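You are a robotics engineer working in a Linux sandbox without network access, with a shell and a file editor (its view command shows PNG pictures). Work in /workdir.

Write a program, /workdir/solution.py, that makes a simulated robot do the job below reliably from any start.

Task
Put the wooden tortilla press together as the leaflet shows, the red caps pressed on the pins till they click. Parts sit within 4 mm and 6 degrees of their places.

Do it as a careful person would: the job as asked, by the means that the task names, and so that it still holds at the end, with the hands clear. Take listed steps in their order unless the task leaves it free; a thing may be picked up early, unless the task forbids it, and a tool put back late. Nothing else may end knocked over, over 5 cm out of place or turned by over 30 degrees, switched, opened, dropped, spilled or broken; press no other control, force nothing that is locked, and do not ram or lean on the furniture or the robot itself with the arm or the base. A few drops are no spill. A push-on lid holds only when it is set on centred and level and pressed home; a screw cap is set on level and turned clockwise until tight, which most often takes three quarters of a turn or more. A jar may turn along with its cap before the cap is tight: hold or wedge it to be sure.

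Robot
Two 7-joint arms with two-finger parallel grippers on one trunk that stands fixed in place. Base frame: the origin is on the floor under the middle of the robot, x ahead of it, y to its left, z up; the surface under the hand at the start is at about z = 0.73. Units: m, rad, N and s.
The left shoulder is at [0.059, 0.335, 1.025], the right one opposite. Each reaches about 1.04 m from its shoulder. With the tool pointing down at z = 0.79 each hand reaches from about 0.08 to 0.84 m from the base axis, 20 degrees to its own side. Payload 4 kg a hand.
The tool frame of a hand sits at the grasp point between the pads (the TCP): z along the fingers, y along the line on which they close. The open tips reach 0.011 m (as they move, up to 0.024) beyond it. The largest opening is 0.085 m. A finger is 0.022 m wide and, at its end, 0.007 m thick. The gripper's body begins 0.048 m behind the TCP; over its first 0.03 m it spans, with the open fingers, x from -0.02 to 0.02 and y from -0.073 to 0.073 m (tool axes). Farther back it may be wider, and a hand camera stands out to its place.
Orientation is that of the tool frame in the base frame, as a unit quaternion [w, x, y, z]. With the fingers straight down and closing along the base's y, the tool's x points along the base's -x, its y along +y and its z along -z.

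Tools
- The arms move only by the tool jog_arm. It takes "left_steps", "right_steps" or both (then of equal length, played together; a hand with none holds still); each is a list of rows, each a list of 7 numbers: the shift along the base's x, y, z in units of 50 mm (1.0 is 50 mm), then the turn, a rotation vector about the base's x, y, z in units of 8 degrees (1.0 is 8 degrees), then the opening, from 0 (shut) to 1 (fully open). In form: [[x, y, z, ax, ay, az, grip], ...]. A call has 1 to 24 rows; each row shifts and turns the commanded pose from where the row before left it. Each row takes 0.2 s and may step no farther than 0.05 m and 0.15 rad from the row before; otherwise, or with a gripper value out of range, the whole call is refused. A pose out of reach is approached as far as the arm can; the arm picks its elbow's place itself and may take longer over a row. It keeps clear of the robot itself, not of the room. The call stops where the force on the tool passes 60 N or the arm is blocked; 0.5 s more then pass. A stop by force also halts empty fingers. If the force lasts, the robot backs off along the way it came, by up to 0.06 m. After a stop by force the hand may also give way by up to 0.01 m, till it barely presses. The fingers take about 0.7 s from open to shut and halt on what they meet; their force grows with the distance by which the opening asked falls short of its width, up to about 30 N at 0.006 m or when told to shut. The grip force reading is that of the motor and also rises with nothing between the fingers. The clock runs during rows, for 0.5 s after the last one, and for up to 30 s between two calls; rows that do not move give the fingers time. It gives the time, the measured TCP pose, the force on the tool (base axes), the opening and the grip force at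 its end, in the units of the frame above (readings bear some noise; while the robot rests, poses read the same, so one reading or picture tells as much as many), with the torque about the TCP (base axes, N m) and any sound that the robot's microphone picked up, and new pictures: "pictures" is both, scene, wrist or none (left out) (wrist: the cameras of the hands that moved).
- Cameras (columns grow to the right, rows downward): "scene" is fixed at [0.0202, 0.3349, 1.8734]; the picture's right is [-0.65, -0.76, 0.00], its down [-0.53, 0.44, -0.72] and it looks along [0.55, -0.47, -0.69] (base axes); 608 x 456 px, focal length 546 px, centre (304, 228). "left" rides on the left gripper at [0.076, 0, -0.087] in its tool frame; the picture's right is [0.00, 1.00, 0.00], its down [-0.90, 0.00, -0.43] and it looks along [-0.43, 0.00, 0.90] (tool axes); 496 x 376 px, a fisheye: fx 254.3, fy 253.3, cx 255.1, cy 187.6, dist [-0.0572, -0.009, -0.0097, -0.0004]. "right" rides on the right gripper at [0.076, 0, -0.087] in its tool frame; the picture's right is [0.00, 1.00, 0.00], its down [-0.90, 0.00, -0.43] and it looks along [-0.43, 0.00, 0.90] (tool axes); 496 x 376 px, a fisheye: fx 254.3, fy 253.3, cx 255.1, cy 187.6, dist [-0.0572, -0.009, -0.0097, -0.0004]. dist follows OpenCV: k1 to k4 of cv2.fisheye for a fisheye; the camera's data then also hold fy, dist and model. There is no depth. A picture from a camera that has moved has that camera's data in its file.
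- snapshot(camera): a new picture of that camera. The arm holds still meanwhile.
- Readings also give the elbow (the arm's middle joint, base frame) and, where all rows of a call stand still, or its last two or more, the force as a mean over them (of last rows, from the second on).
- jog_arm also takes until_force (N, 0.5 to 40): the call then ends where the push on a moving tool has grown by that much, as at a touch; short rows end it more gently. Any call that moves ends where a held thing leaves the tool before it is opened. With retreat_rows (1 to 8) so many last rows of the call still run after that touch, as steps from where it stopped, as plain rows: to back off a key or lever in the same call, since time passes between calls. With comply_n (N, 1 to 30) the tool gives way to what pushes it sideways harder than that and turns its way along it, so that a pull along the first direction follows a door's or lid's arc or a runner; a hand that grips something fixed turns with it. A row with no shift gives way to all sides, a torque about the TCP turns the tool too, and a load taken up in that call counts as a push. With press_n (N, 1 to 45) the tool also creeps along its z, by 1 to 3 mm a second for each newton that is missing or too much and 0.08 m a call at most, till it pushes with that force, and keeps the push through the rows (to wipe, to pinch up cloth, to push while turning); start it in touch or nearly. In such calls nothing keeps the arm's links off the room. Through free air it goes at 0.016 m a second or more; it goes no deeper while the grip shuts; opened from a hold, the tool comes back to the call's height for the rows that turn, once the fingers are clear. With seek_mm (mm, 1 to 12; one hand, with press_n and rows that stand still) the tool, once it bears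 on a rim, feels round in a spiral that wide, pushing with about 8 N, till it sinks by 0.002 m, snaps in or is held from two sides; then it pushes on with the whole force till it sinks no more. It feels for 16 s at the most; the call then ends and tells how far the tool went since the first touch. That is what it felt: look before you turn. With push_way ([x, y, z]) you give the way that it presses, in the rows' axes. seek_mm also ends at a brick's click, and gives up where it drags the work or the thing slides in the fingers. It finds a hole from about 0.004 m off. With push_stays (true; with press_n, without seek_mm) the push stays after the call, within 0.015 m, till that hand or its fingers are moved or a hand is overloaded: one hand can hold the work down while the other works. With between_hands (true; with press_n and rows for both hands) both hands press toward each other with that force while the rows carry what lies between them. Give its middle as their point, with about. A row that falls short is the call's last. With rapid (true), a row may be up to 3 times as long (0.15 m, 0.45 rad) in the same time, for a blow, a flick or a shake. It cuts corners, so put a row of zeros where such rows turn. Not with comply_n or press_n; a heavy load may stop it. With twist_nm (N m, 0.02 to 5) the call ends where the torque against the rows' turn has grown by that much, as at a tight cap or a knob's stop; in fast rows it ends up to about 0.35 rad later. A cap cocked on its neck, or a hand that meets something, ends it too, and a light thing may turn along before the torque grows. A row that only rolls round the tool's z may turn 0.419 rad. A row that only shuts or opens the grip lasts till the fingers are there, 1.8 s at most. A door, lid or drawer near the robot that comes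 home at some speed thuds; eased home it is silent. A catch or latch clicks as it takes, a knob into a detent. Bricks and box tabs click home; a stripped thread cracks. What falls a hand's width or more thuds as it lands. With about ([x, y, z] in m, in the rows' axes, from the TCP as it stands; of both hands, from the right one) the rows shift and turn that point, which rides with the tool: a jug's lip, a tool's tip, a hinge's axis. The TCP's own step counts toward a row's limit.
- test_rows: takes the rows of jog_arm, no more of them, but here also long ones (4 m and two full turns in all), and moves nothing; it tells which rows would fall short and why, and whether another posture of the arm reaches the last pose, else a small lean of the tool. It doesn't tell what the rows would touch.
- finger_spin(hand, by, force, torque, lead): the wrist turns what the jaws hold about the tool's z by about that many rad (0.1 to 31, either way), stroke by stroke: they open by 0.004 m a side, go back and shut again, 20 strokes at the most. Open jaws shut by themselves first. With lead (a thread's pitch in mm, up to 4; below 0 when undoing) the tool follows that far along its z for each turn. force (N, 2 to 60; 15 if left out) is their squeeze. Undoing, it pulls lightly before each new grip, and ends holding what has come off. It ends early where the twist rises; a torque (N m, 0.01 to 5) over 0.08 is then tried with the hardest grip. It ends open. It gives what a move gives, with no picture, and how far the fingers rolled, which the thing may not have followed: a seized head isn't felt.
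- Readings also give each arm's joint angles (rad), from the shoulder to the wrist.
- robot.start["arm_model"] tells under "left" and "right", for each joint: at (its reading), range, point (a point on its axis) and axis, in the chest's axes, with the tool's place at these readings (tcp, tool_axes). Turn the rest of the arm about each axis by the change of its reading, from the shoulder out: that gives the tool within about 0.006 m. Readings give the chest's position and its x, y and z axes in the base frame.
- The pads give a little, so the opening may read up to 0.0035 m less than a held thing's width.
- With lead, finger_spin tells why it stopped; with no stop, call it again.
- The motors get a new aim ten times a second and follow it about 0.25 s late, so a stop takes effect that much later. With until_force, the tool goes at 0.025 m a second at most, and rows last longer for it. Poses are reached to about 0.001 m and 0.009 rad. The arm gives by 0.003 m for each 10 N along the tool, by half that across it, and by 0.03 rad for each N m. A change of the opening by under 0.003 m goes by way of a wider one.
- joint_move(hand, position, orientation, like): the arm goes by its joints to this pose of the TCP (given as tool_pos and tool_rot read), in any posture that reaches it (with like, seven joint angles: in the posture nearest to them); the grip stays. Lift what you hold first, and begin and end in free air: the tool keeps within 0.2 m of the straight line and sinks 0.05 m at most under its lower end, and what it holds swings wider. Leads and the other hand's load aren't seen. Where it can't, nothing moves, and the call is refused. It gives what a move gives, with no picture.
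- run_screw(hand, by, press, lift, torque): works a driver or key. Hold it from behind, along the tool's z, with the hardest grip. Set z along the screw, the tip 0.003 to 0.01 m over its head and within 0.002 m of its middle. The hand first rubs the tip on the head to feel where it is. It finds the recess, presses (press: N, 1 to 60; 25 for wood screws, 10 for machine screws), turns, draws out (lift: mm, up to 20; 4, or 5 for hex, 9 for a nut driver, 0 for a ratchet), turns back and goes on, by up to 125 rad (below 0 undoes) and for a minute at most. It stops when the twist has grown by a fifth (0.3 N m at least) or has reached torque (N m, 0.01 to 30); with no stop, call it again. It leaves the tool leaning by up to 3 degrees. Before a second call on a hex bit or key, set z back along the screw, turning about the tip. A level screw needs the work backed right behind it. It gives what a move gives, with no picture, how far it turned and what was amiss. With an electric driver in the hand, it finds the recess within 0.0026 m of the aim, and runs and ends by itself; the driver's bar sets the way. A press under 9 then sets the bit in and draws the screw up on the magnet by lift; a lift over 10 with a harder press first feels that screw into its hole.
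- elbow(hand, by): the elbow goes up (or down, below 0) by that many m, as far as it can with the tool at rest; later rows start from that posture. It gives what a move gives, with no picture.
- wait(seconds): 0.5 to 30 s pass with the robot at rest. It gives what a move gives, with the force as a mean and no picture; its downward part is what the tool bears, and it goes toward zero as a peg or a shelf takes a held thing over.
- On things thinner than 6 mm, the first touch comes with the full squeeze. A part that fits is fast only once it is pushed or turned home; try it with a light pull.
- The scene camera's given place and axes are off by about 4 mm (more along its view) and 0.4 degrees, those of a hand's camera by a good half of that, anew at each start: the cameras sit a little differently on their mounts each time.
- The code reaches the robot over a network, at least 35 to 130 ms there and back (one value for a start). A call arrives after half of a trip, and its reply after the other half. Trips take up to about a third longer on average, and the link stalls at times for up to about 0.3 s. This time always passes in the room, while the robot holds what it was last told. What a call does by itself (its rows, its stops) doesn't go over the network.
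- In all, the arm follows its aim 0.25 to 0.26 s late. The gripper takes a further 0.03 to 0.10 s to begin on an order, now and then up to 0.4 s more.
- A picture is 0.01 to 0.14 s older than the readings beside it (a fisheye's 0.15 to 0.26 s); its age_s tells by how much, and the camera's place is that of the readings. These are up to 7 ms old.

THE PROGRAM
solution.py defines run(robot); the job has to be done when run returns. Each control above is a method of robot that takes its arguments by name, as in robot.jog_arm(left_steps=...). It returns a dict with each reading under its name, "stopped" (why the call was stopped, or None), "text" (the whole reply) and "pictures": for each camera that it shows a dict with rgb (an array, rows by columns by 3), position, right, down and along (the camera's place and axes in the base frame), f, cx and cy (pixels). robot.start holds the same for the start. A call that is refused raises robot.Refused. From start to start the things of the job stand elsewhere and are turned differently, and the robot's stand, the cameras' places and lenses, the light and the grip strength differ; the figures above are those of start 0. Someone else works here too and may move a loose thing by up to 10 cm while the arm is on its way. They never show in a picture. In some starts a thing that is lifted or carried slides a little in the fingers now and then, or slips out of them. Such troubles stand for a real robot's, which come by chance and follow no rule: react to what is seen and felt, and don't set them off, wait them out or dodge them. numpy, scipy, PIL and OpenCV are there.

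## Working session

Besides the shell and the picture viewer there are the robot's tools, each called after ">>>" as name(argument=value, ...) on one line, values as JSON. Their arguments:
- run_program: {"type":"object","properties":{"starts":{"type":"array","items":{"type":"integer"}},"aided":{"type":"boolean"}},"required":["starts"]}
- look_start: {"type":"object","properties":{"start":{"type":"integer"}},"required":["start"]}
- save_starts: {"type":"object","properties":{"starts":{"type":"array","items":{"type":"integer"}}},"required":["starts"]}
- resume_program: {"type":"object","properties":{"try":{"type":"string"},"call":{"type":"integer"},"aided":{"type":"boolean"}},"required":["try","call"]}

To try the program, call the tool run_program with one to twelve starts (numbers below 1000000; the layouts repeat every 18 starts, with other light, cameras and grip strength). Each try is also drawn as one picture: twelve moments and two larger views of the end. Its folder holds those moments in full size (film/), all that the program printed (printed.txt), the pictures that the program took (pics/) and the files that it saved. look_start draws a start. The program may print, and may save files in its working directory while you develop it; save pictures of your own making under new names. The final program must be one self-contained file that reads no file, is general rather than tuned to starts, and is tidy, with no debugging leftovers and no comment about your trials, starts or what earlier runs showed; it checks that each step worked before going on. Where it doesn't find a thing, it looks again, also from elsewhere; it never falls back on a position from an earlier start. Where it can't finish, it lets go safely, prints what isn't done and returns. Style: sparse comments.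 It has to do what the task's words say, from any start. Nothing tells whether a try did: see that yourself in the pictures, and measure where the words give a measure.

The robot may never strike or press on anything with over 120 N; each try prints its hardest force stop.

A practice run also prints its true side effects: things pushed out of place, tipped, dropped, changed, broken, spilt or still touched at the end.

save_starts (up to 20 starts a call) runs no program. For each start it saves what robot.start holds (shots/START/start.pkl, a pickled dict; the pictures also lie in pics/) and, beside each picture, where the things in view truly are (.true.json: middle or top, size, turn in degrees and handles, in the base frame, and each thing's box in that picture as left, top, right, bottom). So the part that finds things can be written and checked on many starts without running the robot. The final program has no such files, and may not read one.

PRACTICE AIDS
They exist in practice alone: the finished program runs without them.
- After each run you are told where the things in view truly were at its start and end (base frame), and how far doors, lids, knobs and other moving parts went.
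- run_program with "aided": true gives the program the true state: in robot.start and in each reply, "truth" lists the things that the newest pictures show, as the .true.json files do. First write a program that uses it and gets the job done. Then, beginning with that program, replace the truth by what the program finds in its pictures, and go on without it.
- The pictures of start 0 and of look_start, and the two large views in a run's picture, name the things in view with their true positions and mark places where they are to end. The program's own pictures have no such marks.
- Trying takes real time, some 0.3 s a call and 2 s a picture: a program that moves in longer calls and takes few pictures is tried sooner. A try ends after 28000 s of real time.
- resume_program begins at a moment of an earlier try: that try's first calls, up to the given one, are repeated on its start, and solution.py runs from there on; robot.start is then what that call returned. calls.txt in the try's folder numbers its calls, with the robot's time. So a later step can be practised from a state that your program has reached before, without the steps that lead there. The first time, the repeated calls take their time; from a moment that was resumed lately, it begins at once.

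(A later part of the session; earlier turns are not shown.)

```bash
cd /workdir; cat src/d_job.py
```

```text
# ---------------------------------------------------------------- the work place

LOOK_FROM = {'base': 300, 'lid': 260, 'lever': 290, 'saddle': 200, 'pin': 200, 'cap': 190}


def cradle(x0, x1, inner, outer, top):
    return [box(x0, x1, s * inner, s * outer, -20, top) for s in (-1, 1)] + [box(x0, x1, -inner, inner, -20, -inner)]


RESTS = {'cap': Shape(cradle(5, 19, 11.5, 15.5, -4)),
         'pin': Shape(cradle(-22.5, -17.5, 11.5, 15.5, -4) + cradle(4.5, 12.5, 4.5, 8.5, -1) + cradle(54, 62, 4.5, 8.5, -1))}


def kind_of(name):
    return name.split()[0]


def model_of(name):
    return MODELS[kind_of(name)]


def leeway(name, flat=False):
    """How far a fit may move a part; with flat, only as it would slide on what it lies on."""
    spin = np.degrees(8 / np.ptp(model_of(name).skin[:, 0]))
    return (3, 3, 0.1, 0.03, 0.03, spin) if flat else (3, 3, 3, 0.7 * spin, 0.7 * spin, spin)


def upright(name, T):
    """The same pose, with the symmetric parts rolled so that their z is as far up as it can be."""
    if kind_of(name) in RESTS:
        y = unit(np.cross(Z + 1e-6 * X, T[:3, 0]))
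        return frame(T[:3, 3], np.c_[T[:3, 0], y, np.cross(T[:3, 0], y)])
    return T @ turn(X, 180) if kind_of(name) in ('saddle', 'lever') and T[2, 2] < 0 else T


def convincing(fit):
    return (fit.count >= 20 and fit.edges > 0.55 and fit.worst > 0.45
            and fit.colour > (0.6 if fit.model.colour == 'steel' else 0.35))


class Bench:
    """Knows where the parts are, finds them again, and moves the hands among them."""

    def __init__(self, robot):
        self.arms = Arms(robot)
        self.at, self.joined, self.rests = {}, set(), []
        self.floor, self.bounds, self.area = 740.0, np.array([600, -200, 480.0]), None
        self.held = self.holder = self.hold = None
        self.dip, self.setbacks, self.holds = 0, 0, []

    def whim(self, size=None):
        """A random cost that grows with the setbacks at a step, so that a new go is not a repeat of the last."""
        return rng.uniform(0, min(self.setbacks, 2), size)

    def middle(self, name):
        return apply(self.at[name], model_of(name).middle)

    def free(self, hand):
        return not (self.held and hand == self.holder)

    def follow(self):
        """The part held goes where its hand goes; hold is its pose in the tool frame."""
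        if self.held:
            self.at[self.held] = self.arms.pose(self.holder) @ self.hold

    def parts(self, *without):
        self.follow()
        return sum((model_of(n).shape.at(T) for n, T in self.at.items() if n not in without), Shape())

    def obstacles(self, *without):
        return sum((RESTS[kind].at(T) for kind, T in self.rests), self.parts(*without))

    def riders(self, name):
        return self.joined if name == 'base' else {'saddle'} & self.joined if name == 'lid' else ()

    def note(self, name, T):
        for n in self.riders(name):
            self.at[n] = T @ inv(self.at[name]) @ self.at[n]
        self.at[name] = upright(name, T)

    def allow(self, name):
        """The hands keep near the parts: the leaflet, a wall and a counter stand round about."""
        P = apply(self.at[name], model_of(name).skin)
        far, right, left = self.bounds
        self.bounds = np.array([max(far, self.middle(name)[0] + 105, P[:, 0].max() + 55),
                                min(right, P[:, 1].min() - 200), max(left, P[:, 1].max() + 100)])

    def room(self, hand, T, width, around, load=None, walls=True):
        """The least gap between the arm (and the points of its load) and what is around it."""
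        _, elbow, wrist = posture(hand, T)
        if np.isnan(elbow[0]):
            return -np.inf
        balls = hand_balls(width)
        links = np.r_[np.linspace(elbow, shoulder(hand), 6)[:4], np.linspace(elbow, wrist, 6)[1:]]
        P = np.r_[links, apply(T, balls[:, :3] if load is None else np.r_[balls[:, :3], load])]
        r = np.zeros(len(P))
        r[:len(links) + len(balls)] = np.r_[np.full(len(links), 50), balls[:, 3]]
        far, right, left = self.bounds
        height = P[:, 2] - self.floor
        gap = np.min([height + self.dip, far + 0.45 * height + 3 * np.maximum(height - 270, 0) - P[:, 0] + 30,
                      P[:, 1] - right + 30 + 3 * np.maximum(height - 200, 0), left + 30 - P[:, 1]], 0)
        gap[0] = min(gap[0], left - 40 - elbow[1])
        return (np.minimum(gap if walls else 1e3, around.distances(P).min(1, initial=1e3)) - r).min()

    def route(self, hand, goal, around, load, margin):
        """The lowest clear way to a pose, as a list of (pose, turn the long way)."""
        start, width = self.arms.aim[hand], self.arms.width(hand)
        ends = [min(margin, self.room(hand, T, width, around, load) - 2) for T in (start, goal)]

        def lifted(T, z, back):
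            T = shift(max(z - T[2, 3], 0) * Z + back * unit((shoulder(hand) - T[:3, 3]) * (1, 1, 0))) @ T
            out = T[:3, 3] - HAND * T[:3, 2] - shoulder(hand)
            return shift(-unit(out) * max(norm(out) - 722, 0)) @ T

        def clear(legs, needs):
            ways = [between(A, B, long_way) for A, (B, long_way) in zip([start] + [T for T, _ in legs], legs)]
            paths = [np.array([pose_at(s) for s in np.linspace(0, 1, int(2 * length) + 4)]) for pose_at, length in ways]
            q = posture(hand, np.concatenate(paths))[0]
            rolls = np.abs(np.unwrap(np.r_[self.arms.roll(hand), q[:, 6]])[1:])
            return (np.abs(np.diff(q[:, :6], axis=0)).max() < 1.5 and q[:, 5].max() < 2
                    and q[:, 5].min() > min(0.25, q[0, 5] - 0.05)
                    and rolls[-1] < 3 and rolls.max() < max(3, rolls[0] + 0.05)
                    and all(self.room(hand, T, width, around, load) >= need
                            for path, need in zip(paths, needs) for T in rng.permutation(path[1:-1])))

        if clear([(goal, False)], [min(ends) if between(start, goal)[1] < 1 else margin]):
            return [(goal, False)]
        low = min(start[2, 3], goal[2, 3])
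        for back, rise, long_way in itertools.product((0, 130, 260), (0, 20, 40, 65, 95, 130, 180, 250), (False, True)):
            legs = [(lifted(start, low + rise, back), False), (lifted(goal, low + rise, back), long_way), (goal, False)]
            if clear(legs, (ends[0], margin, ends[1])):
                return legs
        return None

    def apart(self, hand, T, width):
        return self.room(hand, T, width, self.arms.shape(OTHER[hand]), walls=False)

    def way(self, hand, goal, alone=False):
        if self.free(hand):
            around, load, margin = self.obstacles(), None, 22
        else:
            around, load, margin = self.obstacles(self.held), apply(self.hold, model_of(self.held).skin), 12
        if alone:
            return self.route(hand, goal, around, load, margin)
        if self.apart(hand, goal, self.arms.width(hand)) > 15:
            return self.route(hand, goal, around + self.arms.shape(OTHER[hand]), load, margin)
        return None

    def travel(self, hand, goal, first=True):
        """Goes round everything to a pose; the way down among the parts ends at a touch."""
        legs = self.way(hand, goal)
        if legs is None and first and self.free(OTHER[hand]) and self.way(hand, goal, alone=True):
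            self.park(OTHER[hand], first=False)
            legs = self.way(hand, goal)
        if legs is None:
            raise NoWay(f'the {hand} hand has no clear way')
        for T, long_way in legs:
            drop = self.arms.aim[hand][2, 3] - T[2, 3]
            if T is goal and len(legs) > 1 and drop > 5 and T[2, 3] < self.floor + 170:
                if self.arms.creep(hand, T, 10):
                    raise Trouble('something is in the way')
            elif between(self.arms.aim[hand], T, long_way)[1] > 0.04:
                self.arms.glide(hand, T, long_way)

    def park(self, hand, first=True):
        options = [shift(300, 350 * SIDE[hand], 1070) @ turn(Z, a) @ DOWN for a in range(-120, 121, 30)]
        self.travel(hand, min(options, key=lambda T: angle(T[:3, 0], self.arms.aim[hand][:3, 0])), first)

    def make_room(self, hand, poses, width):
        if min(self.apart(hand, T, width) for T in poses) < 20:
            self.park(OTHER[hand])

    def face(self, points, distance, hands=SIDE, wish=None, screen=Shape(), keep_off=Shape()):
        """Takes a free hand's camera to where it sees the points best; wish(way to the eye, pose) adds a cost."""
        sight = unit(CAMERA[:3, :3] @ (0, -0.2, 1))
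        leans = [np.zeros(3)] + [a * turn(Z, b)[:3, 0] for a in (18, 36, 52) for b in range(0, 360, 45)]
        turns = np.array([twist(np.r_[0, 0, 0, lean]) @ turn(Z, a) @ DOWN for lean in leans for a in range(0, 360, 30)])
        backs, options = -turns[:, :3, :3] @ sight, []
        for hand, farther in itertools.product(filter(self.free, hands), (1, 1.3, 1.7)):
            poses = turns.copy()
            poses[:, :3, 3] = points.mean(0) + farther * distance * backs - turns[:, :3, :3] @ CAMERA[:3, 3]
            roll = np.abs(posture(hand, poses)[0][:, 6] - self.arms.roll(hand))
            costs = (0.5 * strain(hand, poses) + 0.25 * roll + 3 * (farther - 1) + self.whim(len(poses))
                     + norm(poses[:, :3, 3] - self.arms.aim[hand][:3, 3], axis=1) / 600)
            options += [(c + (wish(b, T) if wish else 0), hand, T) for c, b, T in zip(costs, backs, poses) if c < np.inf]
        options.sort(key=lambda o: o[0])
        around, ranked = self.obstacles() + keep_off + (self.arms.shape(self.holder) if self.held else Shape()), []
        for _ in range(12):
            while options and not (ranked and ranked[0][0] < options[0][0]):
                cost, hand, T = options.pop(0)
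                if self.room(hand, T, self.arms.width(hand), around) > 28:
                    ranked.append((cost + 4 * screen.hides(points, apply(T, CAMERA[:3, 3])).mean(), hand, T))
                    ranked.sort(key=lambda o: o[0])
            if not ranked:
                break
            _, hand, T = ranked.pop(0)
            with suppress(NoWay):
                if between(self.arms.aim[hand], T)[1] > 0.25:
                    self.travel(hand, T)
                return hand
        raise NoWay('no camera can get a view')

    def look_round(self, points, distance, screen=Shape(), axis=None):
        """Two views of the points from clearly different sides, the first about along the axis if one is given."""
        def along(back, T):
            return 0 if axis is None else 8 * max(0.6 - abs(back @ axis), 0)

        def aside(back, T):
            return max(50 - angle(back, first.eye - points.mean(0)), 0) / 12 + 0.3 * back @ jitter

        jitter = unit(rng.normal(size=3))
        first = self.arms.view(self.face(points, distance, screen=screen, wish=along))
        return [first, self.arms.view(self.face(points, distance, screen=screen, wish=aside))]

    def look_at(self, name):
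        T = self.at[name]
        return self.look_round(apply(T, model_of(name).filling[:24]), LOOK_FROM[kind_of(name)],
                               self.parts(name, *self.riders(name)), T[:3, 0] if kind_of(name) == 'cap' else None)

    def fit(self, name, views, T=None, flat=False):
        T = self.at[name] if T is None else T
        others = self.parts(name, *self.riders(name))
        for n in self.riders(name):
            others += model_of(n).shape.at(T @ inv(self.at[name]) @ self.at[n])
        fit = Fit(model_of(name), T, views, others, leeway(name, flat))
        log('fit', name, fit, flat)  #D
        return fit

    def can_lie(self, name, T):
        """Whether a part could rest there: inside no other part, and on the table or on one of them."""
        model, others = model_of(name), self.parts(name, *self.riders(name))
        skin = apply(T, model.skin)
        height = skin[:, 2].min() - self.floor
        return ((others.distances(apply(T, model.filling)).min(1, initial=1e3) < -2).mean() < 0.25 and height > -15
                and (height < 15 or others.distances(skin).min(initial=1e3) < 5))

    def search(self, name, views, near=None, rise=0):
        """The likeliest pose of a part anywhere in the views, or near a place; else None."""
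        known = [(model_of(n), T) for n, T in self.at.items() if n != name and n not in self.riders(name)]
        far = 900 if name == 'base' else max(self.bounds[0], self.middle('base')[0] + 200)

        def within(P):
            ok = ((P[:, :2] > (280, -480)) & (P[:, :2] < (far, 660))).all(1)
            return ok if near is None else ok & (norm(P[:, :2] - near[:2], axis=1) < 200)

        poses = guesses(kind_of(name), views, known, self.floor, within, rise, 'lid' not in self.joined)
        fits = [f for f in (self.fit(name, views, T) for T in poses) if f.count >= 20 and self.can_lie(name, f.pose)]
        if not fits:
            return None
        best = max(fits, key=lambda f: f.edges + 0.4 * f.colour)
        best = max(best, self.fit(name, views, best.pose), key=lambda f: f.edges + 0.4 * f.colour)
        log('search', name, best, len(fits))  #D
        enough = 0.85 if kind_of(name) == 'pin' else 0.65
        return best.pose if best.edges + 0.4 * best.colour > enough and best.colour > 0.35 else None

    def scan(self, name):
        """Pairs of views of the table, patch by patch; pins are looked for by the caps first."""
        caps = [self.middle(n)[:2] for n in self.at if kind_of(n) == 'cap' and n not in self.joined]
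        first = [np.mean(caps, 0) + (80, 0)] if caps and kind_of(name) == 'pin' else []
        patches = [(600, -180), (600, 60), (600, 320), (430, -220), (430, 250), (720, -260), (720, 250), (400, 0)]
        for x, y in first + patches:
            place = np.array([min(x, self.bounds[0] - 60), y, self.floor])
            try:
                yield self.look_round(place[None], 290), place
            except Trouble:
                continue

    def accept(self, name, T, views):
        """Notes a pose that close views have confirmed; a pin or cap at the height of its rest lies level in it."""
        kind = kind_of(name)
        self.note(name, mouth_first(T, views) if kind == 'cap' else T)
        T, middle = self.at[name], self.middle(name)
        if kind in RESTS and abs(middle[2] - self.floor - 20) < 3.5 and abs(T[2, 0]) < 0.16:
            T = (shift(*middle[:2], self.floor + 20) @ turn(Z, np.degrees(np.arctan2(T[1, 0], T[0, 0])))
                 @ shift(-model_of(name).middle))
            self.note(name, self.fit(name, views, T, flat=True).pose)
            self.rests = [r for r in self.rests if norm(r[1][:3, 3] - T[:3, 3]) > 35] + [(kind, self.at[name])]
        self.allow(name)
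        log('located', name, self.at[name])  #D

    def confirm(self, name):
        """Looks at a part where it is thought to be and, failing that, round about."""
        rise = 0 if name == 'base' else 90
        for _ in range(3):
            views = self.look_at(name)
            fit = self.fit(name, views)
            if convincing(fit) and min(fit.each) > 0.35 and self.can_lie(name, fit.pose):
                self.accept(name, fit.pose, views)
                return True
            T = self.search(name, views, self.middle(name), rise)
            if T is None:
                place = np.r_[self.middle(name)[:2], self.floor]
                T = self.search(name, self.look_round(place[None], 340), place, rise)
            if T is None:
                return False
            self.note(name, T)
        return False

    def locate(self, name):
        """Finds a part's pose from two fresh views, searching the whole table if need be."""
        if name in self.at and self.confirm(name):
            return
        for views, place in self.scan(name):
            T = self.search(name, views, place, 0 if name == 'base' else 60)
            if T is not None:
                self.note(name, T)
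                if self.confirm(name):
                    return
        if name != 'base':
            self.at.pop(name, None)
        raise Trouble(f'the {kind_of(name)} is nowhere to be seen')

    def track(self, name, views):
        """Follows a part that may have slid a little."""
        fit = self.fit(name, views, flat=True)
        log('TRACK', name, self, len(views))  #D
        if fit.edges > 0.45 and fit.worst > 0.34:
            self.note(name, fit.pose)
        elif kind_of(name) != 'pin' or fit.colour < 0.8 or fit.worst < 0.22 or norm(fit.drift[:2]) > 4:
            raise Trouble(f'the {kind_of(name)} is not where it was')
        return fit

    def circle(self, hand, side):
        """A slanting view of the base with the camera on the given side of the hand."""
        out = turn(Z, side)[:3, 0]
        return self.arms.view(self.face(self.middle('base')[None], 300, [hand], lambda back, T: (
            angle(T[:3, 0] * (1, 1, 0), out) / 25 + angle(back, Z + 0.7 * out) / 15)))

    def survey(self):
        """Finds the base, calibrates both cameras on it, and gets a first idea of the other parts."""
        arms = self.arms
        first = [arms.view(h, arms.robot.start['pictures'][h]) for h in SIDE]
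        for views in itertools.chain([first], (seen for seen, _ in self.scan('base'))):
            T = self.search('base', views)
            if T is not None:
                break
        else:
            raise Trouble('the base is nowhere to be seen')
        self.note('base', T)
        self.allow('base')
        for _ in range(3):
            views = [self.circle(h, a) for h in SIDE for a in -SIDE[h] * np.array([160, 80, 0, -80])]
            T = self.search('base', views[-3:], self.middle('base'))
            if T is not None:
                self.note('base', T)
            self.note('base', calibrate(views, self.at['base'], Shape(), arms.mounts, arms.nominal))
            fit = self.fit('base', views)
            log('mounts', {h: untwist(inv(CAMERA) @ arms.mounts[h]).round(2).tolist() for h in SIDE})  #D
            if fit.edges > 0.6 and sorted(fit.each)[1] > 0.5:
                break
            arms.mounts.update(arms.nominal)
        else:
            raise Trouble('the cameras do not agree on the base')
        self.floor = float(self.at['base'][2, 3])
        for name in ('lid', 'lever', 'saddle', 'cap 1', 'cap 2'):
            T = self.search(name, (first + views)[::2])
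            if T is not None:
                self.note(name, T)
                self.allow(name)
        heights = [self.at[n][2, 3] - LYING[n][0][1] for n in ('base', 'lid', 'saddle') if n in self.at]
        self.floor = float(np.median(heights))
        middles = np.array([self.middle(n) for n in self.at])
        self.area = np.median(middles[:, 0]), middles[:, 1].min(), middles[:, 1].max()
        log('floor', self.floor, self.bounds)  #D
```

```bash
cd /workdir; cat src/e_run.py
```

```text
# ---------------------------------------------------------------- planning

STEPS = ('lid', 'pin 1', 'cap 1', 'saddle', 'lever', 'pin 2', 'cap 2')
SEATS = {'lid': shift(0.2, 0, 28.1), 'saddle': shift(15, 0, 43), 'lever': shift(TALL) @ turn(Y, 0.5),
         **{f'{kind} {i}': shift(hinge + y * Y) @ turn(Z, -90)
            for i, hinge in ((1, LOW), (2, TALL)) for kind, y in (('pin', 30.3), ('cap', -31))}}
# The way out of its seat, how far out a part meets its mate, and the point of it that does.
ENTRY = {'lid': (Z, 33, (114.7, 0, 17.1)), 'saddle': (Z, 10, (0, 0, -10)), 'lever': (Z, 33, (0, 0, 0)),
         'pin': (-X, 76, (73, 0, 0)), 'cap': (X, 15, (0, 0, 0))}
ROLLS = np.array([turn(X, a) for a in range(0, 360, 5)])
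SYMMETRIES = {'lid': ROLLS[:1], 'lever': ROLLS[::36], 'pin': ROLLS, 'cap': ROLLS,
              'saddle': np.array([np.eye(4)] + [turn(axis, 180) for axis in (X, Y, Z)])}
PIN_GAPS = (6, 10, 14, 18, 22, 26)
Grasp = namedtuple('Grasp', 'cost tool width')
Plan = namedtuple('Plan', 'cost hand grasp pick roll backing')


def fingers_at(x, z, pitch, side):
    """The tool whose fingertips' middle is at (x, 0, z), leaning toward x, its camera turned from x by side."""
    return shift(x, 0, z) @ turn(Y, pitch) @ turn(Z, side) @ DOWN @ shift(0, 0, -TIP)


@lru_cache(None)
def grasps(kind):
    """Ways to hold a part, in its own frame. It is best seen with the camera over its joint."""
    found = []
    for pitch, side in itertools.product(range(-70, 71, 10), (0, 180)):
        s, c = np.sin(np.radians(pitch)), np.cos(np.radians(pitch))
        corner, cost = 11 * abs(s), (pitch / 45) ** 2
        if kind == 'lid' and abs(pitch) <= 30:
            found.append(Grasp(2 * cost + side / 250, fingers_at(9 - 12 * s, 21.5 + corner, pitch, side), 27))
        elif kind == 'lever' and abs(pitch) <= 40:
            found += [Grasp(cost + (180 - side) / 250 + abs(x - 112) / 25, fingers_at(x - 10 * s, corner - 9, pitch, side), 27)
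                      for x in (112, 97, 127, 82, 142)]
        elif kind == 'saddle':
            tool = fingers_at(-7 * s, corner - 7, pitch, side)
            found += [Grasp(cost, tool, 27), Grasp(cost + 0.5, turn(Z, 90) @ tool, 55)]
        elif kind == 'pin' and abs(pitch) <= 40:
            found += [Grasp(cost + side / 200 + extra, fingers_at(x - 10 * s, corner - depth, pitch, side), 21)
                      for x, depth, extra in ((-4, 13, 0), (-4, 8, 0.3), (-8, 7.5, 0.4))]
        elif kind == 'cap':
            found += [Grasp(((pitch - 25) / 40) ** 2 + side / 600 + extra, fingers_at(15.5, z, pitch, side), 21)
                      for z, extra in ((corner - 8, 0), (3.5 * s / c - 2.4, 0.2))]
    return found


def backed(tool, by=45):
    return tool @ shift(0, 0, -by)


def carriers(name):
    return ('base', 'lid') if name == 'saddle' else ('base',)


def pin_of(cap):
    return cap.replace('cap', 'pin')


class Planner(Bench):
    """Chooses hands and grasps that have reach and room at both ends of a move."""

    def seat(self, name, out=0):
        return self.at[carriers(name)[-1]] @ SEATS[name] @ shift(out * ENTRY[kind_of(name)][0])

    def misfit(self, name):
        """How far a part's joint is out along its way in and beside that way, and how far the part is turned."""
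        kind = kind_of(name)
        out, _, joint = ENTRY[kind]
        self.follow()
        turns = inv(self.seat(name)) @ self.at[name] @ SYMMETRIES[kind]
        T = turns[np.trace(turns, axis1=1, axis2=2).argmax()]
        error = apply(T, np.array(joint)) - joint
        turned = angle(T[:3, 0], X) if kind in RESTS else norm(untwist(T)[3:])
        log('misfit', name, error, untwist(T)[3:])  #D
        return error @ out, norm(np.cross(error, out)), turned

    def opening(self, hand, name, T, tool, width, gaps=(20, 13, 9)):
        """How wide the fingers can open round a part of that width at T; None if they have no room there."""
        around = self.obstacles(name)
        part = around + model_of(name).shape.at(T)
        if strain(hand, np.array([backed(tool), shift(25 * Z) @ tool])).max() < np.inf:
            if self.room(hand, tool, width, around) > 0.3:
                rooms = [min(4, *(self.room(hand, backed(tool, by), width + gap, part) for by in (0, 8, 20, 45))) for gap in gaps]
                if max(rooms) > 1.2:
                    return width + gaps[np.argmax(rooms)]
        return None

    def reach(self, hand, name, T, grasp, test):
        """The easiest symmetry of a part at T that passes a test, with its strain."""
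        rolls = SYMMETRIES[kind_of(name)]
        costs = strain(hand, T @ rolls @ grasp.tool)
        for k in np.argsort(costs)[:9]:
            if costs[k] < np.inf and test(rolls[k]):
                return costs[k], rolls[k]
        return np.inf, None

    def can_pick(self, hand, name, T, grasp):
        return self.reach(hand, name, T, grasp, lambda S: self.opening(hand, name, T, T @ S @ grasp.tool, grasp.width))

    def stop(self, hand, name, tool, width):
        """How near to its seat the fingers can take a part and how wide they can open there, or None."""
        for gap in PIN_GAPS if kind_of(name) == 'pin' else (0,):
            T = self.seat(name, gap)
            if self.room(hand, T @ tool, width, self.parts(name)) > (2.5 if kind_of(name) == 'pin' else 0.3):
                if opening := self.opening(hand, name, T, T @ tool, width, (14, 7)):
                    return gap, opening
        return None

    def sweep(self, hand, name, tool):
        """The room that the arm and a part take on the last of the way into the seat."""
        kind = kind_of(name)
        poses = [self.seat(name, out) for out in (15 * (kind == 'pin'), ENTRY[kind][1] + 15)]
        return sum((arm_shape(hand, T @ tool, 35) + MODELS[kind].shape.at(T) for T in poses), Shape())

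    def backing(self, hand, pin, keep_off):
        """The strain and the pose, in the pin's frame, of shut fingers that bear on its head."""
        tools = (ROLLS[:, None] @ [shift(-23.7 * X) @ turn(Y, -lean) @ fingers_at(-edge, -1.5, 0, side)
                                   for lean in (15, 25, 35, 50)
                                   for side, edge in ((0, 11), (90, 7), (180, 11), (270, 7))]).reshape(-1, 4, 4)
        home, back = self.seat(pin), self.seat(pin, PIN_GAPS[-1] + 14)
        costs = np.maximum(strain(hand, home @ tools), strain(hand, backed(back @ tools)))
        costs += 0.5 * np.abs(tools[:, 0, 1]) + 0.3 * (tools[:, 0, 0] > 0.5)
        for k in np.argsort(costs)[:200]:
            if (costs[k] < np.inf and self.room(hand, home @ tools[k], 0, keep_off, walls=False) > 25
                    and all(self.room(hand, T @ tools[k], 0, self.obstacles(pin)) > 4 for T in (home, back))):
                return costs[k], tools[k]
        return np.inf, None

    def ending(self, hand, name, grasp):
        """The plan that fits a part held that way, or None."""
        entry = self.seat(name, ENTRY[kind_of(name)][1] + 16)
        cost, roll = self.reach(hand, name, self.seat(name), grasp, lambda S: (
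            strain(hand, entry @ S @ grasp.tool) < np.inf and self.stop(hand, name, S @ grasp.tool, grasp.width)))
        effort, backing = 0, None
        if kind_of(name) == 'cap' and cost < np.inf:
            effort, backing = self.backing(OTHER[hand], pin_of(name), self.sweep(hand, name, roll @ grasp.tool))
        cost += grasp.cost + 0.5 * effort
        return Plan(cost, hand, grasp, None, roll, backing) if cost < np.inf else None

    def plans(self, name, start=None):
        """Plans that fit a part, the easiest first; with a start, those that can also pick it up there."""
        kind, options, found = kind_of(name), [], []
        ends = [self.seat(name)] + ([] if start is None else [start])
        for hand, grasp in itertools.product(SIDE, grasps(kind)):
            grasp = grasp._replace(cost=grasp.cost + self.whim())
            options.append((grasp.cost + sum(strain(hand, T @ SYMMETRIES[kind] @ grasp.tool).min() for T in ends), hand, grasp))
        for least, hand, grasp in sorted(options, key=lambda o: o[0]):
            if least == np.inf or least > min((p.cost for p in found), default=np.inf) + 1.5 * (start is None):
                break
            cost, pick = (0, None) if start is None else self.can_pick(hand, name, start, grasp)
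            if cost < np.inf and (plan := self.ending(hand, name, grasp)):
                found.append(plan._replace(cost=plan.cost + cost, pick=pick))
        return sorted(found, key=lambda p: p.cost)

    def spots(self, name):
        """Poses in which a part could be laid down on the free board, among the others."""
        kind, model = kind_of(name), model_of(name)
        tilt, height = LYING[kind][1 if kind in ('lever', 'pin', 'cap') else 0]
        x, right, left = self.area
        poses = np.array([shift(x + dx, y, self.floor + height) @ turn(Z, a) @ tilt @ shift(-model.middle[0] * X)
                          for dx in range(-90, 91, 30) for y in np.arange(right, left, 30) for a in range(0, 360, 30)])
        around, points = self.obstacles(name), model.filling[:20]
        return np.array([T for T in poses if around.distances(apply(T, points)).min() > 22]).reshape(-1, 4, 4)

    def relay(self, name):
        """A plan that lays a part down where it is easier to fit from, and that spot; None if there is none."""
        kind, spots = kind_of(name), self.spots(name)
        turned = spots[:, None] @ SYMMETRIES[kind][::3 if kind in RESTS else 1]
        later = [p.cost + strain(p.hand, turned @ p.grasp.tool).min(1) for p in self.plans(name)]
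        later = np.min(later + [np.full(len(spots), np.inf)], 0) + norm(spots[:, :3, 3] - self.at[name][:3, 3], axis=1) / 400
        options = []
        for hand, grasp in itertools.product(SIDE, grasps(kind)):
            cost, pick = self.can_pick(hand, name, self.at[name], grasp)
            if cost < np.inf:
                costs = grasp.cost + cost + later + strain(hand, turned @ grasp.tool).min(1)
                options += [(Plan(costs[k], hand, grasp, pick, None, None), spots[k]) for k in np.argsort(costs)[:8]]
        for plan, spot in sorted(options, key=lambda o: o[0].cost)[:60]:
            if plan.cost < np.inf and self.can_pick(plan.hand, name, spot, plan.grasp)[0] < np.inf and self.plans(name, spot):
                return plan, spot
        return None
```

```bash
cd /workdir; cat src/f_run.py
```

```text
# ---------------------------------------------------------------- assembling

SLIDES = np.array([(0.8, 0.3, 0.8, 0.3, 1.2, 0.3), (2.5, 0.4, 3, 0.4, 3, 0.4), (8, 0.4, 8, 0.4, 12, 0.4)])


class Assembly(Planner):
    def grip(self, hand, tool, opening, width, short):
        """Goes down round a part and shuts the fingers; higher up if they meet its rest instead."""
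        arms = self.arms
        if arms.creep(hand, tool, 6):
            if norm(arms.pose(hand)[:3, 3] - tool[:3, 3]) > short:
                raise Trouble('something is in the way of the fingers')
            tool = backed(arms.pose(hand), 1.5)
        for _ in range(3):
            arms.settle(hand, tool)
            arms.set_grip(hand, 0)
            log('gripped', hand, arms.width(hand), arms.force(hand))  #D
            if arms.width(hand) <= width + 3:
                break
            arms.set_grip(hand, opening)
            tool = shift(1.5 * Z) @ tool
        if not width - 4 <= arms.width(hand) <= width + 3:
            arms.set_grip(hand, opening)
            raise Trouble('the fingers missed the part')

    def let_go(self, hand, opening):
        self.follow()
        self.arms.set_grip(hand, opening)
        self.held = None
        self.arms.glide(hand, backed(self.arms.aim[hand]))

    def pick(self, name, plan):
        """Takes hold of a part after a last look from just above it."""
        arms, hand, grasp = self.arms, plan.hand, plan.grasp
        tool = self.at[name] @ plan.pick @ grasp.tool
        opening = self.opening(hand, name, self.at[name], tool, grasp.width) or grasp.width + 9
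        self.make_room(hand, [tool, backed(tool)], opening)
        arms.set_grip(hand, opening)
        self.travel(hand, backed(tool))
        before = self.at[name]
        self.track(name, [arms.view(hand)])
        tool = self.at[name] @ inv(before) @ tool
        arms.settle(hand, backed(tool, 40))
        self.grip(hand, tool, opening, grasp.width, 8 if name in ('lever', 'saddle') else 4)
        slack = untwist(inv(arms.pose(hand)) @ tool)[:3] * (1, 0, 1)
        self.held, self.holder, self.hold = name, hand, shift(slack) @ inv(grasp.tool)
        arms.load[hand], self.holds = arms.width(hand), [self.hold]

    def held_as(self):
        return Grasp(0, inv(self.hold), self.arms.width(self.holder) + 1)

    def lay_down(self, spot=None):
        """Sets the part held on the board, at the spot given or else at the nearest that will do."""
        name, hand, grasp = self.held, self.holder, self.held_as()
        spots = self.spots(name)
        spots = spots[np.argsort(norm(spots[:, :3, 3] - self.at[name][:3, 3], axis=1))]
        for T in shift(8 * Z) @ (spots if spot is None else np.r_[[spot], spots]):
            _, roll = self.can_pick(hand, name, T, grasp)
            if roll is not None:
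                tool = T @ roll @ grasp.tool
                self.make_room(hand, [tool], grasp.width)
                self.travel(hand, shift(8 * Z) @ tool)
                self.arms.creep(hand, shift(-20 * Z) @ tool, 4, pace=1.5)
                return self.let_go(hand, grasp.width + 9)
        raise Trouble(f'there is no room to put the {kind_of(name)} down')

    def assist(self, name, plan):
        """Puts the other hand where it watches the joint or, for a cap, where it backs the pin."""
        helper, kind = OTHER[plan.hand], kind_of(name)
        if kind == 'cap':
            return self.back_pin(helper, pin_of(name), plan.backing)
        out, entry, joint = ENTRY[kind]
        T, filling = self.seat(name, entry + 4), MODELS[kind].filling
        points = apply(T, filling[np.argsort(norm(filling - joint, axis=1))[:20]])
        tool = T @ plan.roll @ plan.grasp.tool
        keep_off = self.sweep(plan.hand, name, plan.roll @ plan.grasp.tool)
        if not self.held:
            keep_off += arm_shape(plan.hand, self.at[name] @ plan.pick @ plan.grasp.tool, 45)
        try:
            self.face(points, 200, [helper], lambda back, _: 4 * max(0.75 - abs(back @ tool[:3, 1]), 0),
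                      self.parts(name) + arm_shape(plan.hand, tool, plan.grasp.width), keep_off)
        except NoWay:
            self.park(helper)

    def back_pin(self, hand, pin, tool):
        """Pushes a pin home with the shut fingers, which then stay against its head."""
        arms = self.arms
        if norm((arms.pose(hand) - self.seat(pin) @ tool)[:3, 3]) < 8:
            return
        out = max(self.misfit(pin)[0], 0) + 10
        self.make_room(hand, [self.seat(pin, out) @ tool], 0)
        arms.set_grip(hand, 0)
        self.travel(hand, shift(30 * Z) @ self.seat(pin, out) @ tool)
        if arms.creep(hand, self.seat(pin, out) @ tool, 6):
            raise Trouble('something is in the way behind the pin')
        for _ in range(3):
            if not arms.creep(hand, self.seat(pin, 0.5) @ tool, 6, pace=2):
                break
        self.at[pin] = self.seat(pin)

    def measure(self, least=0):
        """Sees where the seat is and how the part sits in the fingers; a slide of under `least` is ignored."""
        name, model = self.held, model_of(self.held)
        own, side = views = [self.arms.view(h) for h in (self.holder, OTHER[self.holder])]
        for carrier in carriers(name):
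            fit = self.track(carrier, views)
        side.tool = inv(fit.shift(1)) @ side.tool
        best = None
        log('MEASURE', name, self, side.tool)  #D
        for sigma in SLIDES:
            fit = Fit(model, own.tool @ self.holds[-1], views, self.parts(name), sigma, own.tool @ shift(0, 0, TIP - 8))
            log('inhand', name, fit, fit.drift[:6])  #D
            if best is None or fit.edges > best.edges + 0.04:
                best = fit
            if best.edges > 0.6 and sigma[0] > 1:
                break
        if best.edges < 0.5:
            raise Trouble(f'the {kind_of(name)} cannot be made out in the fingers')
        if norm(best.drift[:6]) > least:
            self.hold = inv(own.tool) @ best.pose
            if best.sigma[0] > 1:
                self.holds.append(self.hold)

    def insert(self, name, plan):
        """Lines the part up by sight, eases it in and lets go of it."""
        arms, hand, kind = self.arms, plan.hand, kind_of(name)
        entry = ENTRY[kind][1]

        def tool(out):
            return self.seat(name, out) @ plan.roll @ inv(self.hold)

        self.travel(hand, tool(entry + 14))
        for width in (4, 7, 10):
            self.assist(name, plan)
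            for _ in range(3):
                self.measure()
                _, beside, turned = self.misfit(name)
                arms.glide(hand, tool(entry + 6))
                if beside < 4 and turned < 3:
                    break
            stop = self.stop(hand, name, plan.roll @ inv(self.hold), plan.grasp.width)
            if stop is None:
                raise Trouble(f'the {kind} has slid too far in the fingers')
            caught = arms.creep(hand, tool(entry - 5), 3, pace=1)
            if self.press(name, caught) if kind == 'cap' else self.ease(name, stop[0], caught, width):
                if name in ('lid', 'lever'):
                    self.centre(name, tool)
                return self.let_go(hand, stop[1])
            self.back_out()
            self.setbacks += 1
            del self.holds[1:]
        raise Trouble(f'the {kind} does not go in')

    def inward(self, name):
        return -self.seat(name)[:3, :3] @ ENTRY[kind_of(name)][0]

    def advance(self, name, out):
        """The pose of the holding hand that brings the part straight along its way in to so far out."""
        return shift(self.inward(name) * (self.misfit(name)[0] - out)) @ self.arms.aim[self.holder]

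    def ease(self, name, gap, caught, width):
        """Moves a part in, feeling for the opening where it catches. True if it went far enough."""
        arms, hand, is_pin = self.arms, self.holder, kind_of(name) == 'pin'
        for _ in range(3):
            if caught:
                arms.feel(hand, self.inward(name), 3 if is_pin else 4, width)
                if self.misfit(name)[0] > ENTRY[kind_of(name)][1] - 4:
                    return False
            caught = arms.creep(hand, self.advance(name, gap if is_pin else -2), 4.5, pace=2)
            if self.misfit(name)[0] < gap + 4:
                return True
        return is_pin and self.misfit(name)[0] < PIN_GAPS[-1] + 2

    def centre(self, name, tool):
        """Brings the eye of the lid or the lever in line with the holes of its fork."""
        for _ in range(3):
            self.measure(least=2.5)
            _, beside, turned = self.misfit(name)
            if beside < 1.4 and turned < 1.5:
                return
            self.arms.glide(self.holder, tool(3.5))
            self.arms.creep(self.holder, tool(-2), 3, pace=1)

    def press(self, name, caught):
        """Presses a cap on, step by step. True once it has clicked."""
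        arms, hand = self.arms, self.holder
        rest = arms.force(hand)
        if caught or arms.creep(hand, self.advance(name, 4), 4, pace=1.5):
            arms.feel(hand, self.inward(name), 3)
        start, out = arms.aim[hand], self.misfit(name)[0]
        for depth in np.arange(1.5, out + 9, 1.5):
            if arms.clicked() or norm(arms.force(hand) - rest) > 22:
                break
            arms.play(hand, [shift(depth * self.inward(name)) @ start], trim=0)
            log('press', out - depth, arms.force(hand), arms.force(OTHER[hand]))  #D
        return arms.clicked()

    def back_out(self):
        """Draws the part held straight out of its seat."""
        entry = ENTRY[kind_of(self.held)][1]
        out, beside, _ = self.misfit(self.held)
        if out < entry + 6 and beside < 15:
            self.arms.glide(self.holder, self.advance(self.held, entry + 12))

    def stand_back(self):
        """Takes the hands away from the work; a part that is still held stays held."""
        arms = self.arms
        self.follow()
        if self.held and arms.load[self.holder] is None:
            self.held = None
        for hand in SIDE:
            with suppress(Trouble):
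                if not self.free(hand):
                    self.back_out()
                    continue
                if arms.grip[hand] == 0 and arms.width(hand) > 3:
                    arms.set_grip(hand, min(arms.width(hand) + 9, 85))
                if self.room(hand, arms.pose(hand), arms.width(hand), self.obstacles()) < 15:
                    arms.glide(hand, backed(arms.aim[hand]))

    def seated(self, name, views):
        """Whether the views show a part in its seat."""
        fit = self.fit(name, views)
        if fit.edges < 0.5 or fit.worst < 0.4:
            return False
        for carrier in carriers(name):
            self.track(carrier, views)
        self.note(name, fit.pose)
        out, beside, turned = self.misfit(name)
        if kind_of(name) == 'pin':
            return -4 < out < 33 and beside < 5 and turned < 6
        return abs(out) < 3 and beside < 3 and turned < 5 and (kind_of(name) != 'cap' or self.arms.clicked())

    def choose(self, name):
        """Finds a part and the plans for it; of two alike, it takes the other if that is much easier."""
        self.locate(name)
        self.dip = max(self.floor - apply(self.at[name], model_of(name).skin)[:, 2].min() - 1, 0)
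        plans, twin = self.plans(name, self.at[name]), name.replace('1', '2')
        cost = plans[0].cost if plans else np.inf
        if cost > 1.5 and twin != name and twin not in self.joined:
            with suppress(Trouble):
                self.locate(twin)
                self.at[name], self.at[twin] = self.at[twin], self.at[name]
                others = self.plans(name, self.at[name])
                if others and others[0].cost < cost:
                    return others
                self.at[name], self.at[twin] = self.at[twin], self.at[name]
        return plans

    def attempt(self, name):
        """One go at a part, from wherever it is. True once it is in its seat."""
        if self.held:
            plan = self.ending(self.holder, name, self.held_as()) if self.held == name else None
            if plan is None:
                return self.lay_down()
        else:
            if name in self.at and self.misfit(name)[1] < 10 and self.seated(name, self.look_at(name)):
                return True
            plans = self.choose(name)
            detour = None if plans and plans[0].cost < 4 else self.relay(name)
            if detour and (not plans or detour[0].cost + 2 < plans[0].cost):
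                log('relay', name, detour[1], detour[0].hand)  #D
                self.pick(name, detour[0])
                return self.lay_down(detour[1])
            if not plans:
                raise Trouble(f'the {kind_of(name)} cannot be reached')
            plan = plans[0]
            log('plan', name, plan.hand, plan.cost, untwist(plan.grasp.tool @ DOWN), untwist(plan.pick)[3:], untwist(plan.roll)[3:])  #D
            self.assist(name, plan)
            self.pick(name, plan)
        self.insert(name, plan)
        if kind_of(name) == 'cap':
            self.at[name] = self.seat(name)
            self.stand_back()
            return True
        return self.seated(name, [self.arms.view(h) for h in SIDE])

    def review(self, name, failures):
        """After a failure: finds the base again and, if it goes on, checks the part fitted before."""
        if self.held and failures % 2 == 0:
            self.lay_down()
        for carrier in carriers(name):
            self.locate(carrier)
        before = STEPS[STEPS.index(name) - 1]
        if failures > 1 and kind_of(before) != 'cap' and not self.seated(before, self.look_at(before)):
            self.joined.discard(before)

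    def assemble(self):
        goes, failures, failed = dict.fromkeys(STEPS, 0), dict.fromkeys(STEPS, 0), False
        why = 'a part does not stay in its seat'
        while name := next((n for n in STEPS if n not in self.joined), None):
            log('STEP', name, self)  #D
            goes[name] += 1
            if goes[name] > 14:
                raise Trouble(why)
            try:
                if failed:
                    failed = False
                    self.review(name, failures[name])
                elif self.attempt(name):
                    log('DONE', name, self.at[name])  #D
                    self.joined.add(name)
                    self.dip, self.setbacks, self.arms.heard = 0, 0, ''
            except Trouble as trouble:
                log('TROUBLE', name, trouble)  #D
                why, failed = str(trouble), True
                failures[name] += 1
                self.setbacks += 1
                self.stand_back()

    def finish(self):
        self.stand_back()
        with suppress(Trouble):
            if self.held:
                self.lay_down()
        for hand in SIDE:
            with suppress(Trouble):
                self.park(hand)


def run(robot):
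    job = Assembly(robot)
    try:
        job.survey()
        job.assemble()
    except Trouble as why:
        print(f'Not fitted: {", ".join(n for n in STEPS if n not in job.joined)}; {why}.')
    job.finish()
```

```bash
cd /workdir; ls dev runs | head -120; cat dev/lib.py; cat dev/sum.sh dev/lg.sh dev/q1.py dev/v1.py dev/build.sh; ls dev/*.py | wc -l
```

```text
dev:
build.sh
c1.pkl
c1.py
c2.py
c2fix.pkl
c2free.pkl
c3.py
c4.py
c5.pkl
c5.py
c6.py
c7.py
calfit.py
cam.py
devlog.py
dry.py
dry2.py
e1.py
e2.py
e3.py
e4.py
e5.py
e6.py
e7.py
e8.py
ecommon.py
ed.py
el.py
lg.sh
lib.py
m1.py
mk.sh
mont.py
orth.py
p1.py
p2.py
p3.py
q1.py
q2.py
r1.py
r2.py
r3.py
r4.py
r5.py
r6.py
r7.py
r8.py
r9.py
resume.py
sheet.py
sum.sh
t1.py
t2.py
t3.py
t4.py
v1.py
v2.py
x_seek.py
x_wig.py
xlib.py

runs:
002_start7
003_start0
004_start13
005_start12
006_start12
007_start12
008_start12
009_start12
010_start12
010_start30
010_start31
010_start48
010_start49
010_start66
011_start1
011_start11
012_start13
012_start2
013_start13
014_start13
015_start0
015_start14
015_start4
015_start7
016_start0
016_start1
016_start10
016_start11
016_start12
016_start13
016_start3
016_start5
016_start6
016_start7
016_start8
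016_start9
017_start109
017_start110
017_start112
017_start115
017_start122
017_start123
017_start124
017_start125
017_start48
017_start49
017_start66
017_start9
import sys,glob,pickle,json,numpy as np,cv2,time
def source(upto='z'):
    return ''.join(open(f).read() for f in sorted(glob.glob('/workdir/src/?_*.py')) if f.split('/')[-1][0]<=upto)
def load(g,upto='z'):
    open('/tmp/cat.py','w').write(source(upto)); exec(compile(source(upto),'/tmp/cat.py','exec'),g)
def mont(ims,cols,path='/workdir/pics/m0.png'):
    h=max(i.shape[0] for i in ims); w=max(i.shape[1] for i in ims); rows=-(-len(ims)//cols); M=np.zeros((rows*h,cols*w,3),np.uint8)
    for k,i in enumerate(ims):
        if i.ndim==2: i=np.dstack([i]*3)
        M[k//cols*h:k//cols*h+i.shape[0],k%cols*w:k%cols*w+i.shape[1]]=i
    cv2.imwrite(path,M[...,::-1])
def rzm(a):
    a=np.radians(a); return np.array([[np.cos(a),-np.sin(a),0],[np.sin(a),np.cos(a),0],[0,0,1]])
def tpose(t,by=0):
    n=t['name'].split()[-1]; T=np.eye(4); a=by-90 if n in('pin','cap') else t['yaw']+90; T[:3,:3]=rzm(a)
    T[:3,3]=np.array(t['centre'])*1e3-T[:3,:3]@{'base':(0,0,55),'lid':(27,0,23),'saddle':(0,0,0),'lever':(116.5,0,0),'pin':(26,0,0),'cap':(12,0,0)}[n]; return n,T
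KINDS=('base','lid','saddle','lever','pin','cap')
def shot(s):
    st=pickle.load(open(f'/workdir/shots/{s}/start.pkl','rb')); L=[]
    for c in('scene','left','right'):
        for t in json.load(open(f'/workdir/shots/{s}/pics/000_{c}.true.json'))['things']:
            if not any(t['centre']==u['centre'] for u in L): L.append(t)
    by=([t['yaw']+90 for t in L if 'board' in t['name']]+[0])[0]
    return st,[tpose(t,by) for t in L if t['name'].split()[-1] in KINDS]
def draw(g,v,items,sc=2,others=None,im=None):
    if im is None: im=cv2.resize(v.lens['rgb'],None,fx=sc,fy=sc,interpolation=cv2.INTER_CUBIC)
    for k,T,*c in items:
        P,n=v.visible(g['MODELS'][k],T,others); uv=v.project(g['apply'](T,P))
        for u in uv: cv2.circle(im,(int((u[0]+.5)*sc),int((u[1]+.5)*sc)),0,c[0] if c else (0,255,0),2 if sc>=2 else 1)
    return im
def oldview(g,p,mounts,tp=None,width=None):
    A=np.array([p['right'],p['down'],p['along']]).T; tool=g['frame'](np.array(p['tp'] if tp is None else tp)*1e3,A@g['CAMERA'][:3,:3].T)
    return g['View'](p,p['hand'],tool,mounts,g['gripper'](round((p['width'] if width is None else width)*1e3)).at(tool))
def err(g,k,T,T0):
    m=g['MODELS'][k].middle; d=g['apply'](T,m)-g['apply'](T0,m); a=g['angle'](T[:3,0],T0[:3,0])
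    if k=='saddle': a=min(a,180-a)
    return d,a
def records(run):
    f=open(f'/workdir/runs/{run}/rec.pkl','rb'); out=[]
    while True:
        try: n,kw,r=pickle.load(f)
        except Exception: return out
        out.append((n,kw,r))
def decode(r):
    return dict(r,pictures={c:dict(p,rgb=cv2.imdecode(p['rgb'],1)) for c,p in r.get('pictures',{}).items()})
class Replay:
    "views of a recorded run: .view(i) for the snapshot call i"
    def __init__(s,g,run):
        s.g=g; s.R=records(run); s.run=run
        class Rb: start=decode(s.R[0][2])
        s.arms=g['Arms'](Rb); s.snaps=[i for i,r in enumerate(s.R) if r[0]=='snapshot']; s.cache={}
        for l in open(f'/workdir/runs/{run}/log.txt'):
            if ' mounts ' in l:
                for h,v in eval(l.split('mounts ')[1]).items(): s.arms.mounts[h]=g['CAMERA']@g['twist'](np.array(v))
    def state(s,i):
        while 'left_tool_pos' not in s.R[i][2]: i-=1
        s.arms.now=s.R[i][2]; return s.R[i][2]
    def view(s,i):
        if i not in s.cache:
            s.state(i); h=s.R[i][1]['camera']; s.cache[i]=s.arms.view(h,decode(s.R[i][2])['pictures'][h]); s.cache[i].i=i
        return s.cache[i]
    def truth(s,i=None):
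        L=[]
        for r in (s.R if i is None else [s.R[i]]):
            for t in r[2].get('truth') or []:
                if not any(t['name']==u['name'] and np.linalg.norm(np.subtract(t['centre'],u['centre']))<.01 for u in L): L.append(t)
        by=([t['yaw']+90 for t in L if 'board' in t['name']]+[0])[0]
        return [tpose(t,by) for t in L if t['name'].split()[-1] in KINDS]
def fits(run):
    f=open(f'/workdir/runs/{run}/fits.pkl','rb'); out=[]
    while True:
        try: out.append(pickle.load(f))
        except Exception: return out
#!/bin/bash
# sum.sh RUNNO : one line a start
for d in /workdir/runs/$1_start*; do echo "${d##*_start}: $(grep -E "TROUBLE|DONE|relay| end |blocked|thud" $d/log.txt | sed -E 's/^([0-9]+) [0-9]+s DONE ([a-z]+) ?([12]?).*/\2\3@\1/; s/^([0-9]+) [0-9]+s TROUBLE ([a-z]+) ?([12]?) /[\1 /; s/^([0-9]+) [0-9]+s relay.*/relay@\1/; s/^[0-9]+ ([0-9]+s) end real ([0-9]+s).*/END \1/; s/ the / /g; s/is not where it was/moved/' | cut -c1-70 | sed -E 's/^(\[.*)/\1]/' | tr '\n' ' ')"; done
#!/bin/bash
# lg.sh RUN from to [tail] [grep -v pattern]
awk -v a=$2 -v b=$3 '$1>=a && $1<=b' /workdir/runs/$1/log.txt | grep -vE "${5:-misfit}" | sed -E 's/ each\[[^]]*\]//; s/ roll [-0-9.]+//; s/stopped in row [0-9]+ \(([lr])[a-z]+ hand\): the force on the tool changed.*/touch \1/; s/ (True|False)$//' | cut -c1-150 | tail -${4:-30}
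exec(open('/workdir/dev/lib.py').read()); load(globals(),'f')
run=sys.argv[1]; R=records(run)
for i in range(int(sys.argv[2]),int(sys.argv[3])+1):
    n,kw,r=R[i]
    if 'left_tool_pos' not in r: print(i,n,kw); continue
    h='left' if 'left_steps' in kw or kw.get('hand')=='left' else 'right'
    if n=='snapshot': print(i,n,kw); continue
    w,x,y,z=r[h+'_tool_rot']; T=frame(1e3*np.array(r[h+'_tool_pos']),Rotation.from_quat([x,y,z,w]).as_matrix())
    o={k:v for k,v in kw.items() if 'steps' not in k and k not in('pictures','push_way','hand')}
    s=f"{i} {r['time']:.0f} {n[:5]} {h[0]} {len(kw.get(h+'_steps',[]))} {o or ''} {untwist(T@DOWN).round(1).tolist()} w{r[h+'_grip_width']*1e3:.1f} F{r[h+'_wrist_force']}"
    if len(sys.argv)>4: s+=f" e{(1e3*np.array(r[h+'_elbow'])).round().tolist()} m{posture(h,T)[1].round().tolist()} q{np.round(r[h+'_joint angles'],1).tolist()}"
    print(s,(r['stopped'] or '')[:60])
# v1.py RUN scale idx...: snapshots with the truth drawn
exec(open('/workdir/dev/lib.py').read()); load(globals(),'f')
Rp=Replay(globals(),sys.argv[1]); ims=[]; sc=float(sys.argv[2])
for i in map(int,sys.argv[3:]):
    v=Rp.view(i); im=cv2.resize(v.lens['rgb'],None,fx=sc,fy=sc,interpolation=cv2.INTER_CUBIC)
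    cv2.putText(im,f'{i} {v.hand}',(5,15),0,.5,(255,255,0)); ims.append(im); print(i,v.hand,v.eye.round(),untwist(v.tool@DOWN).round())
mont(ims,2 if sc>1 else 3)
#!/bin/bash
# build.sh dev|final
cd /workdir/src
if [ "$1" = final ]; then cat ?_*.py | grep -v '#D$' > ../solution.py; else cat ?_*.py ../dev/devlog.py > ../solution.py; fi
python -m py_compile ../solution.py && wc -l ../solution.py; rm -rf ../__pycache__
52
```

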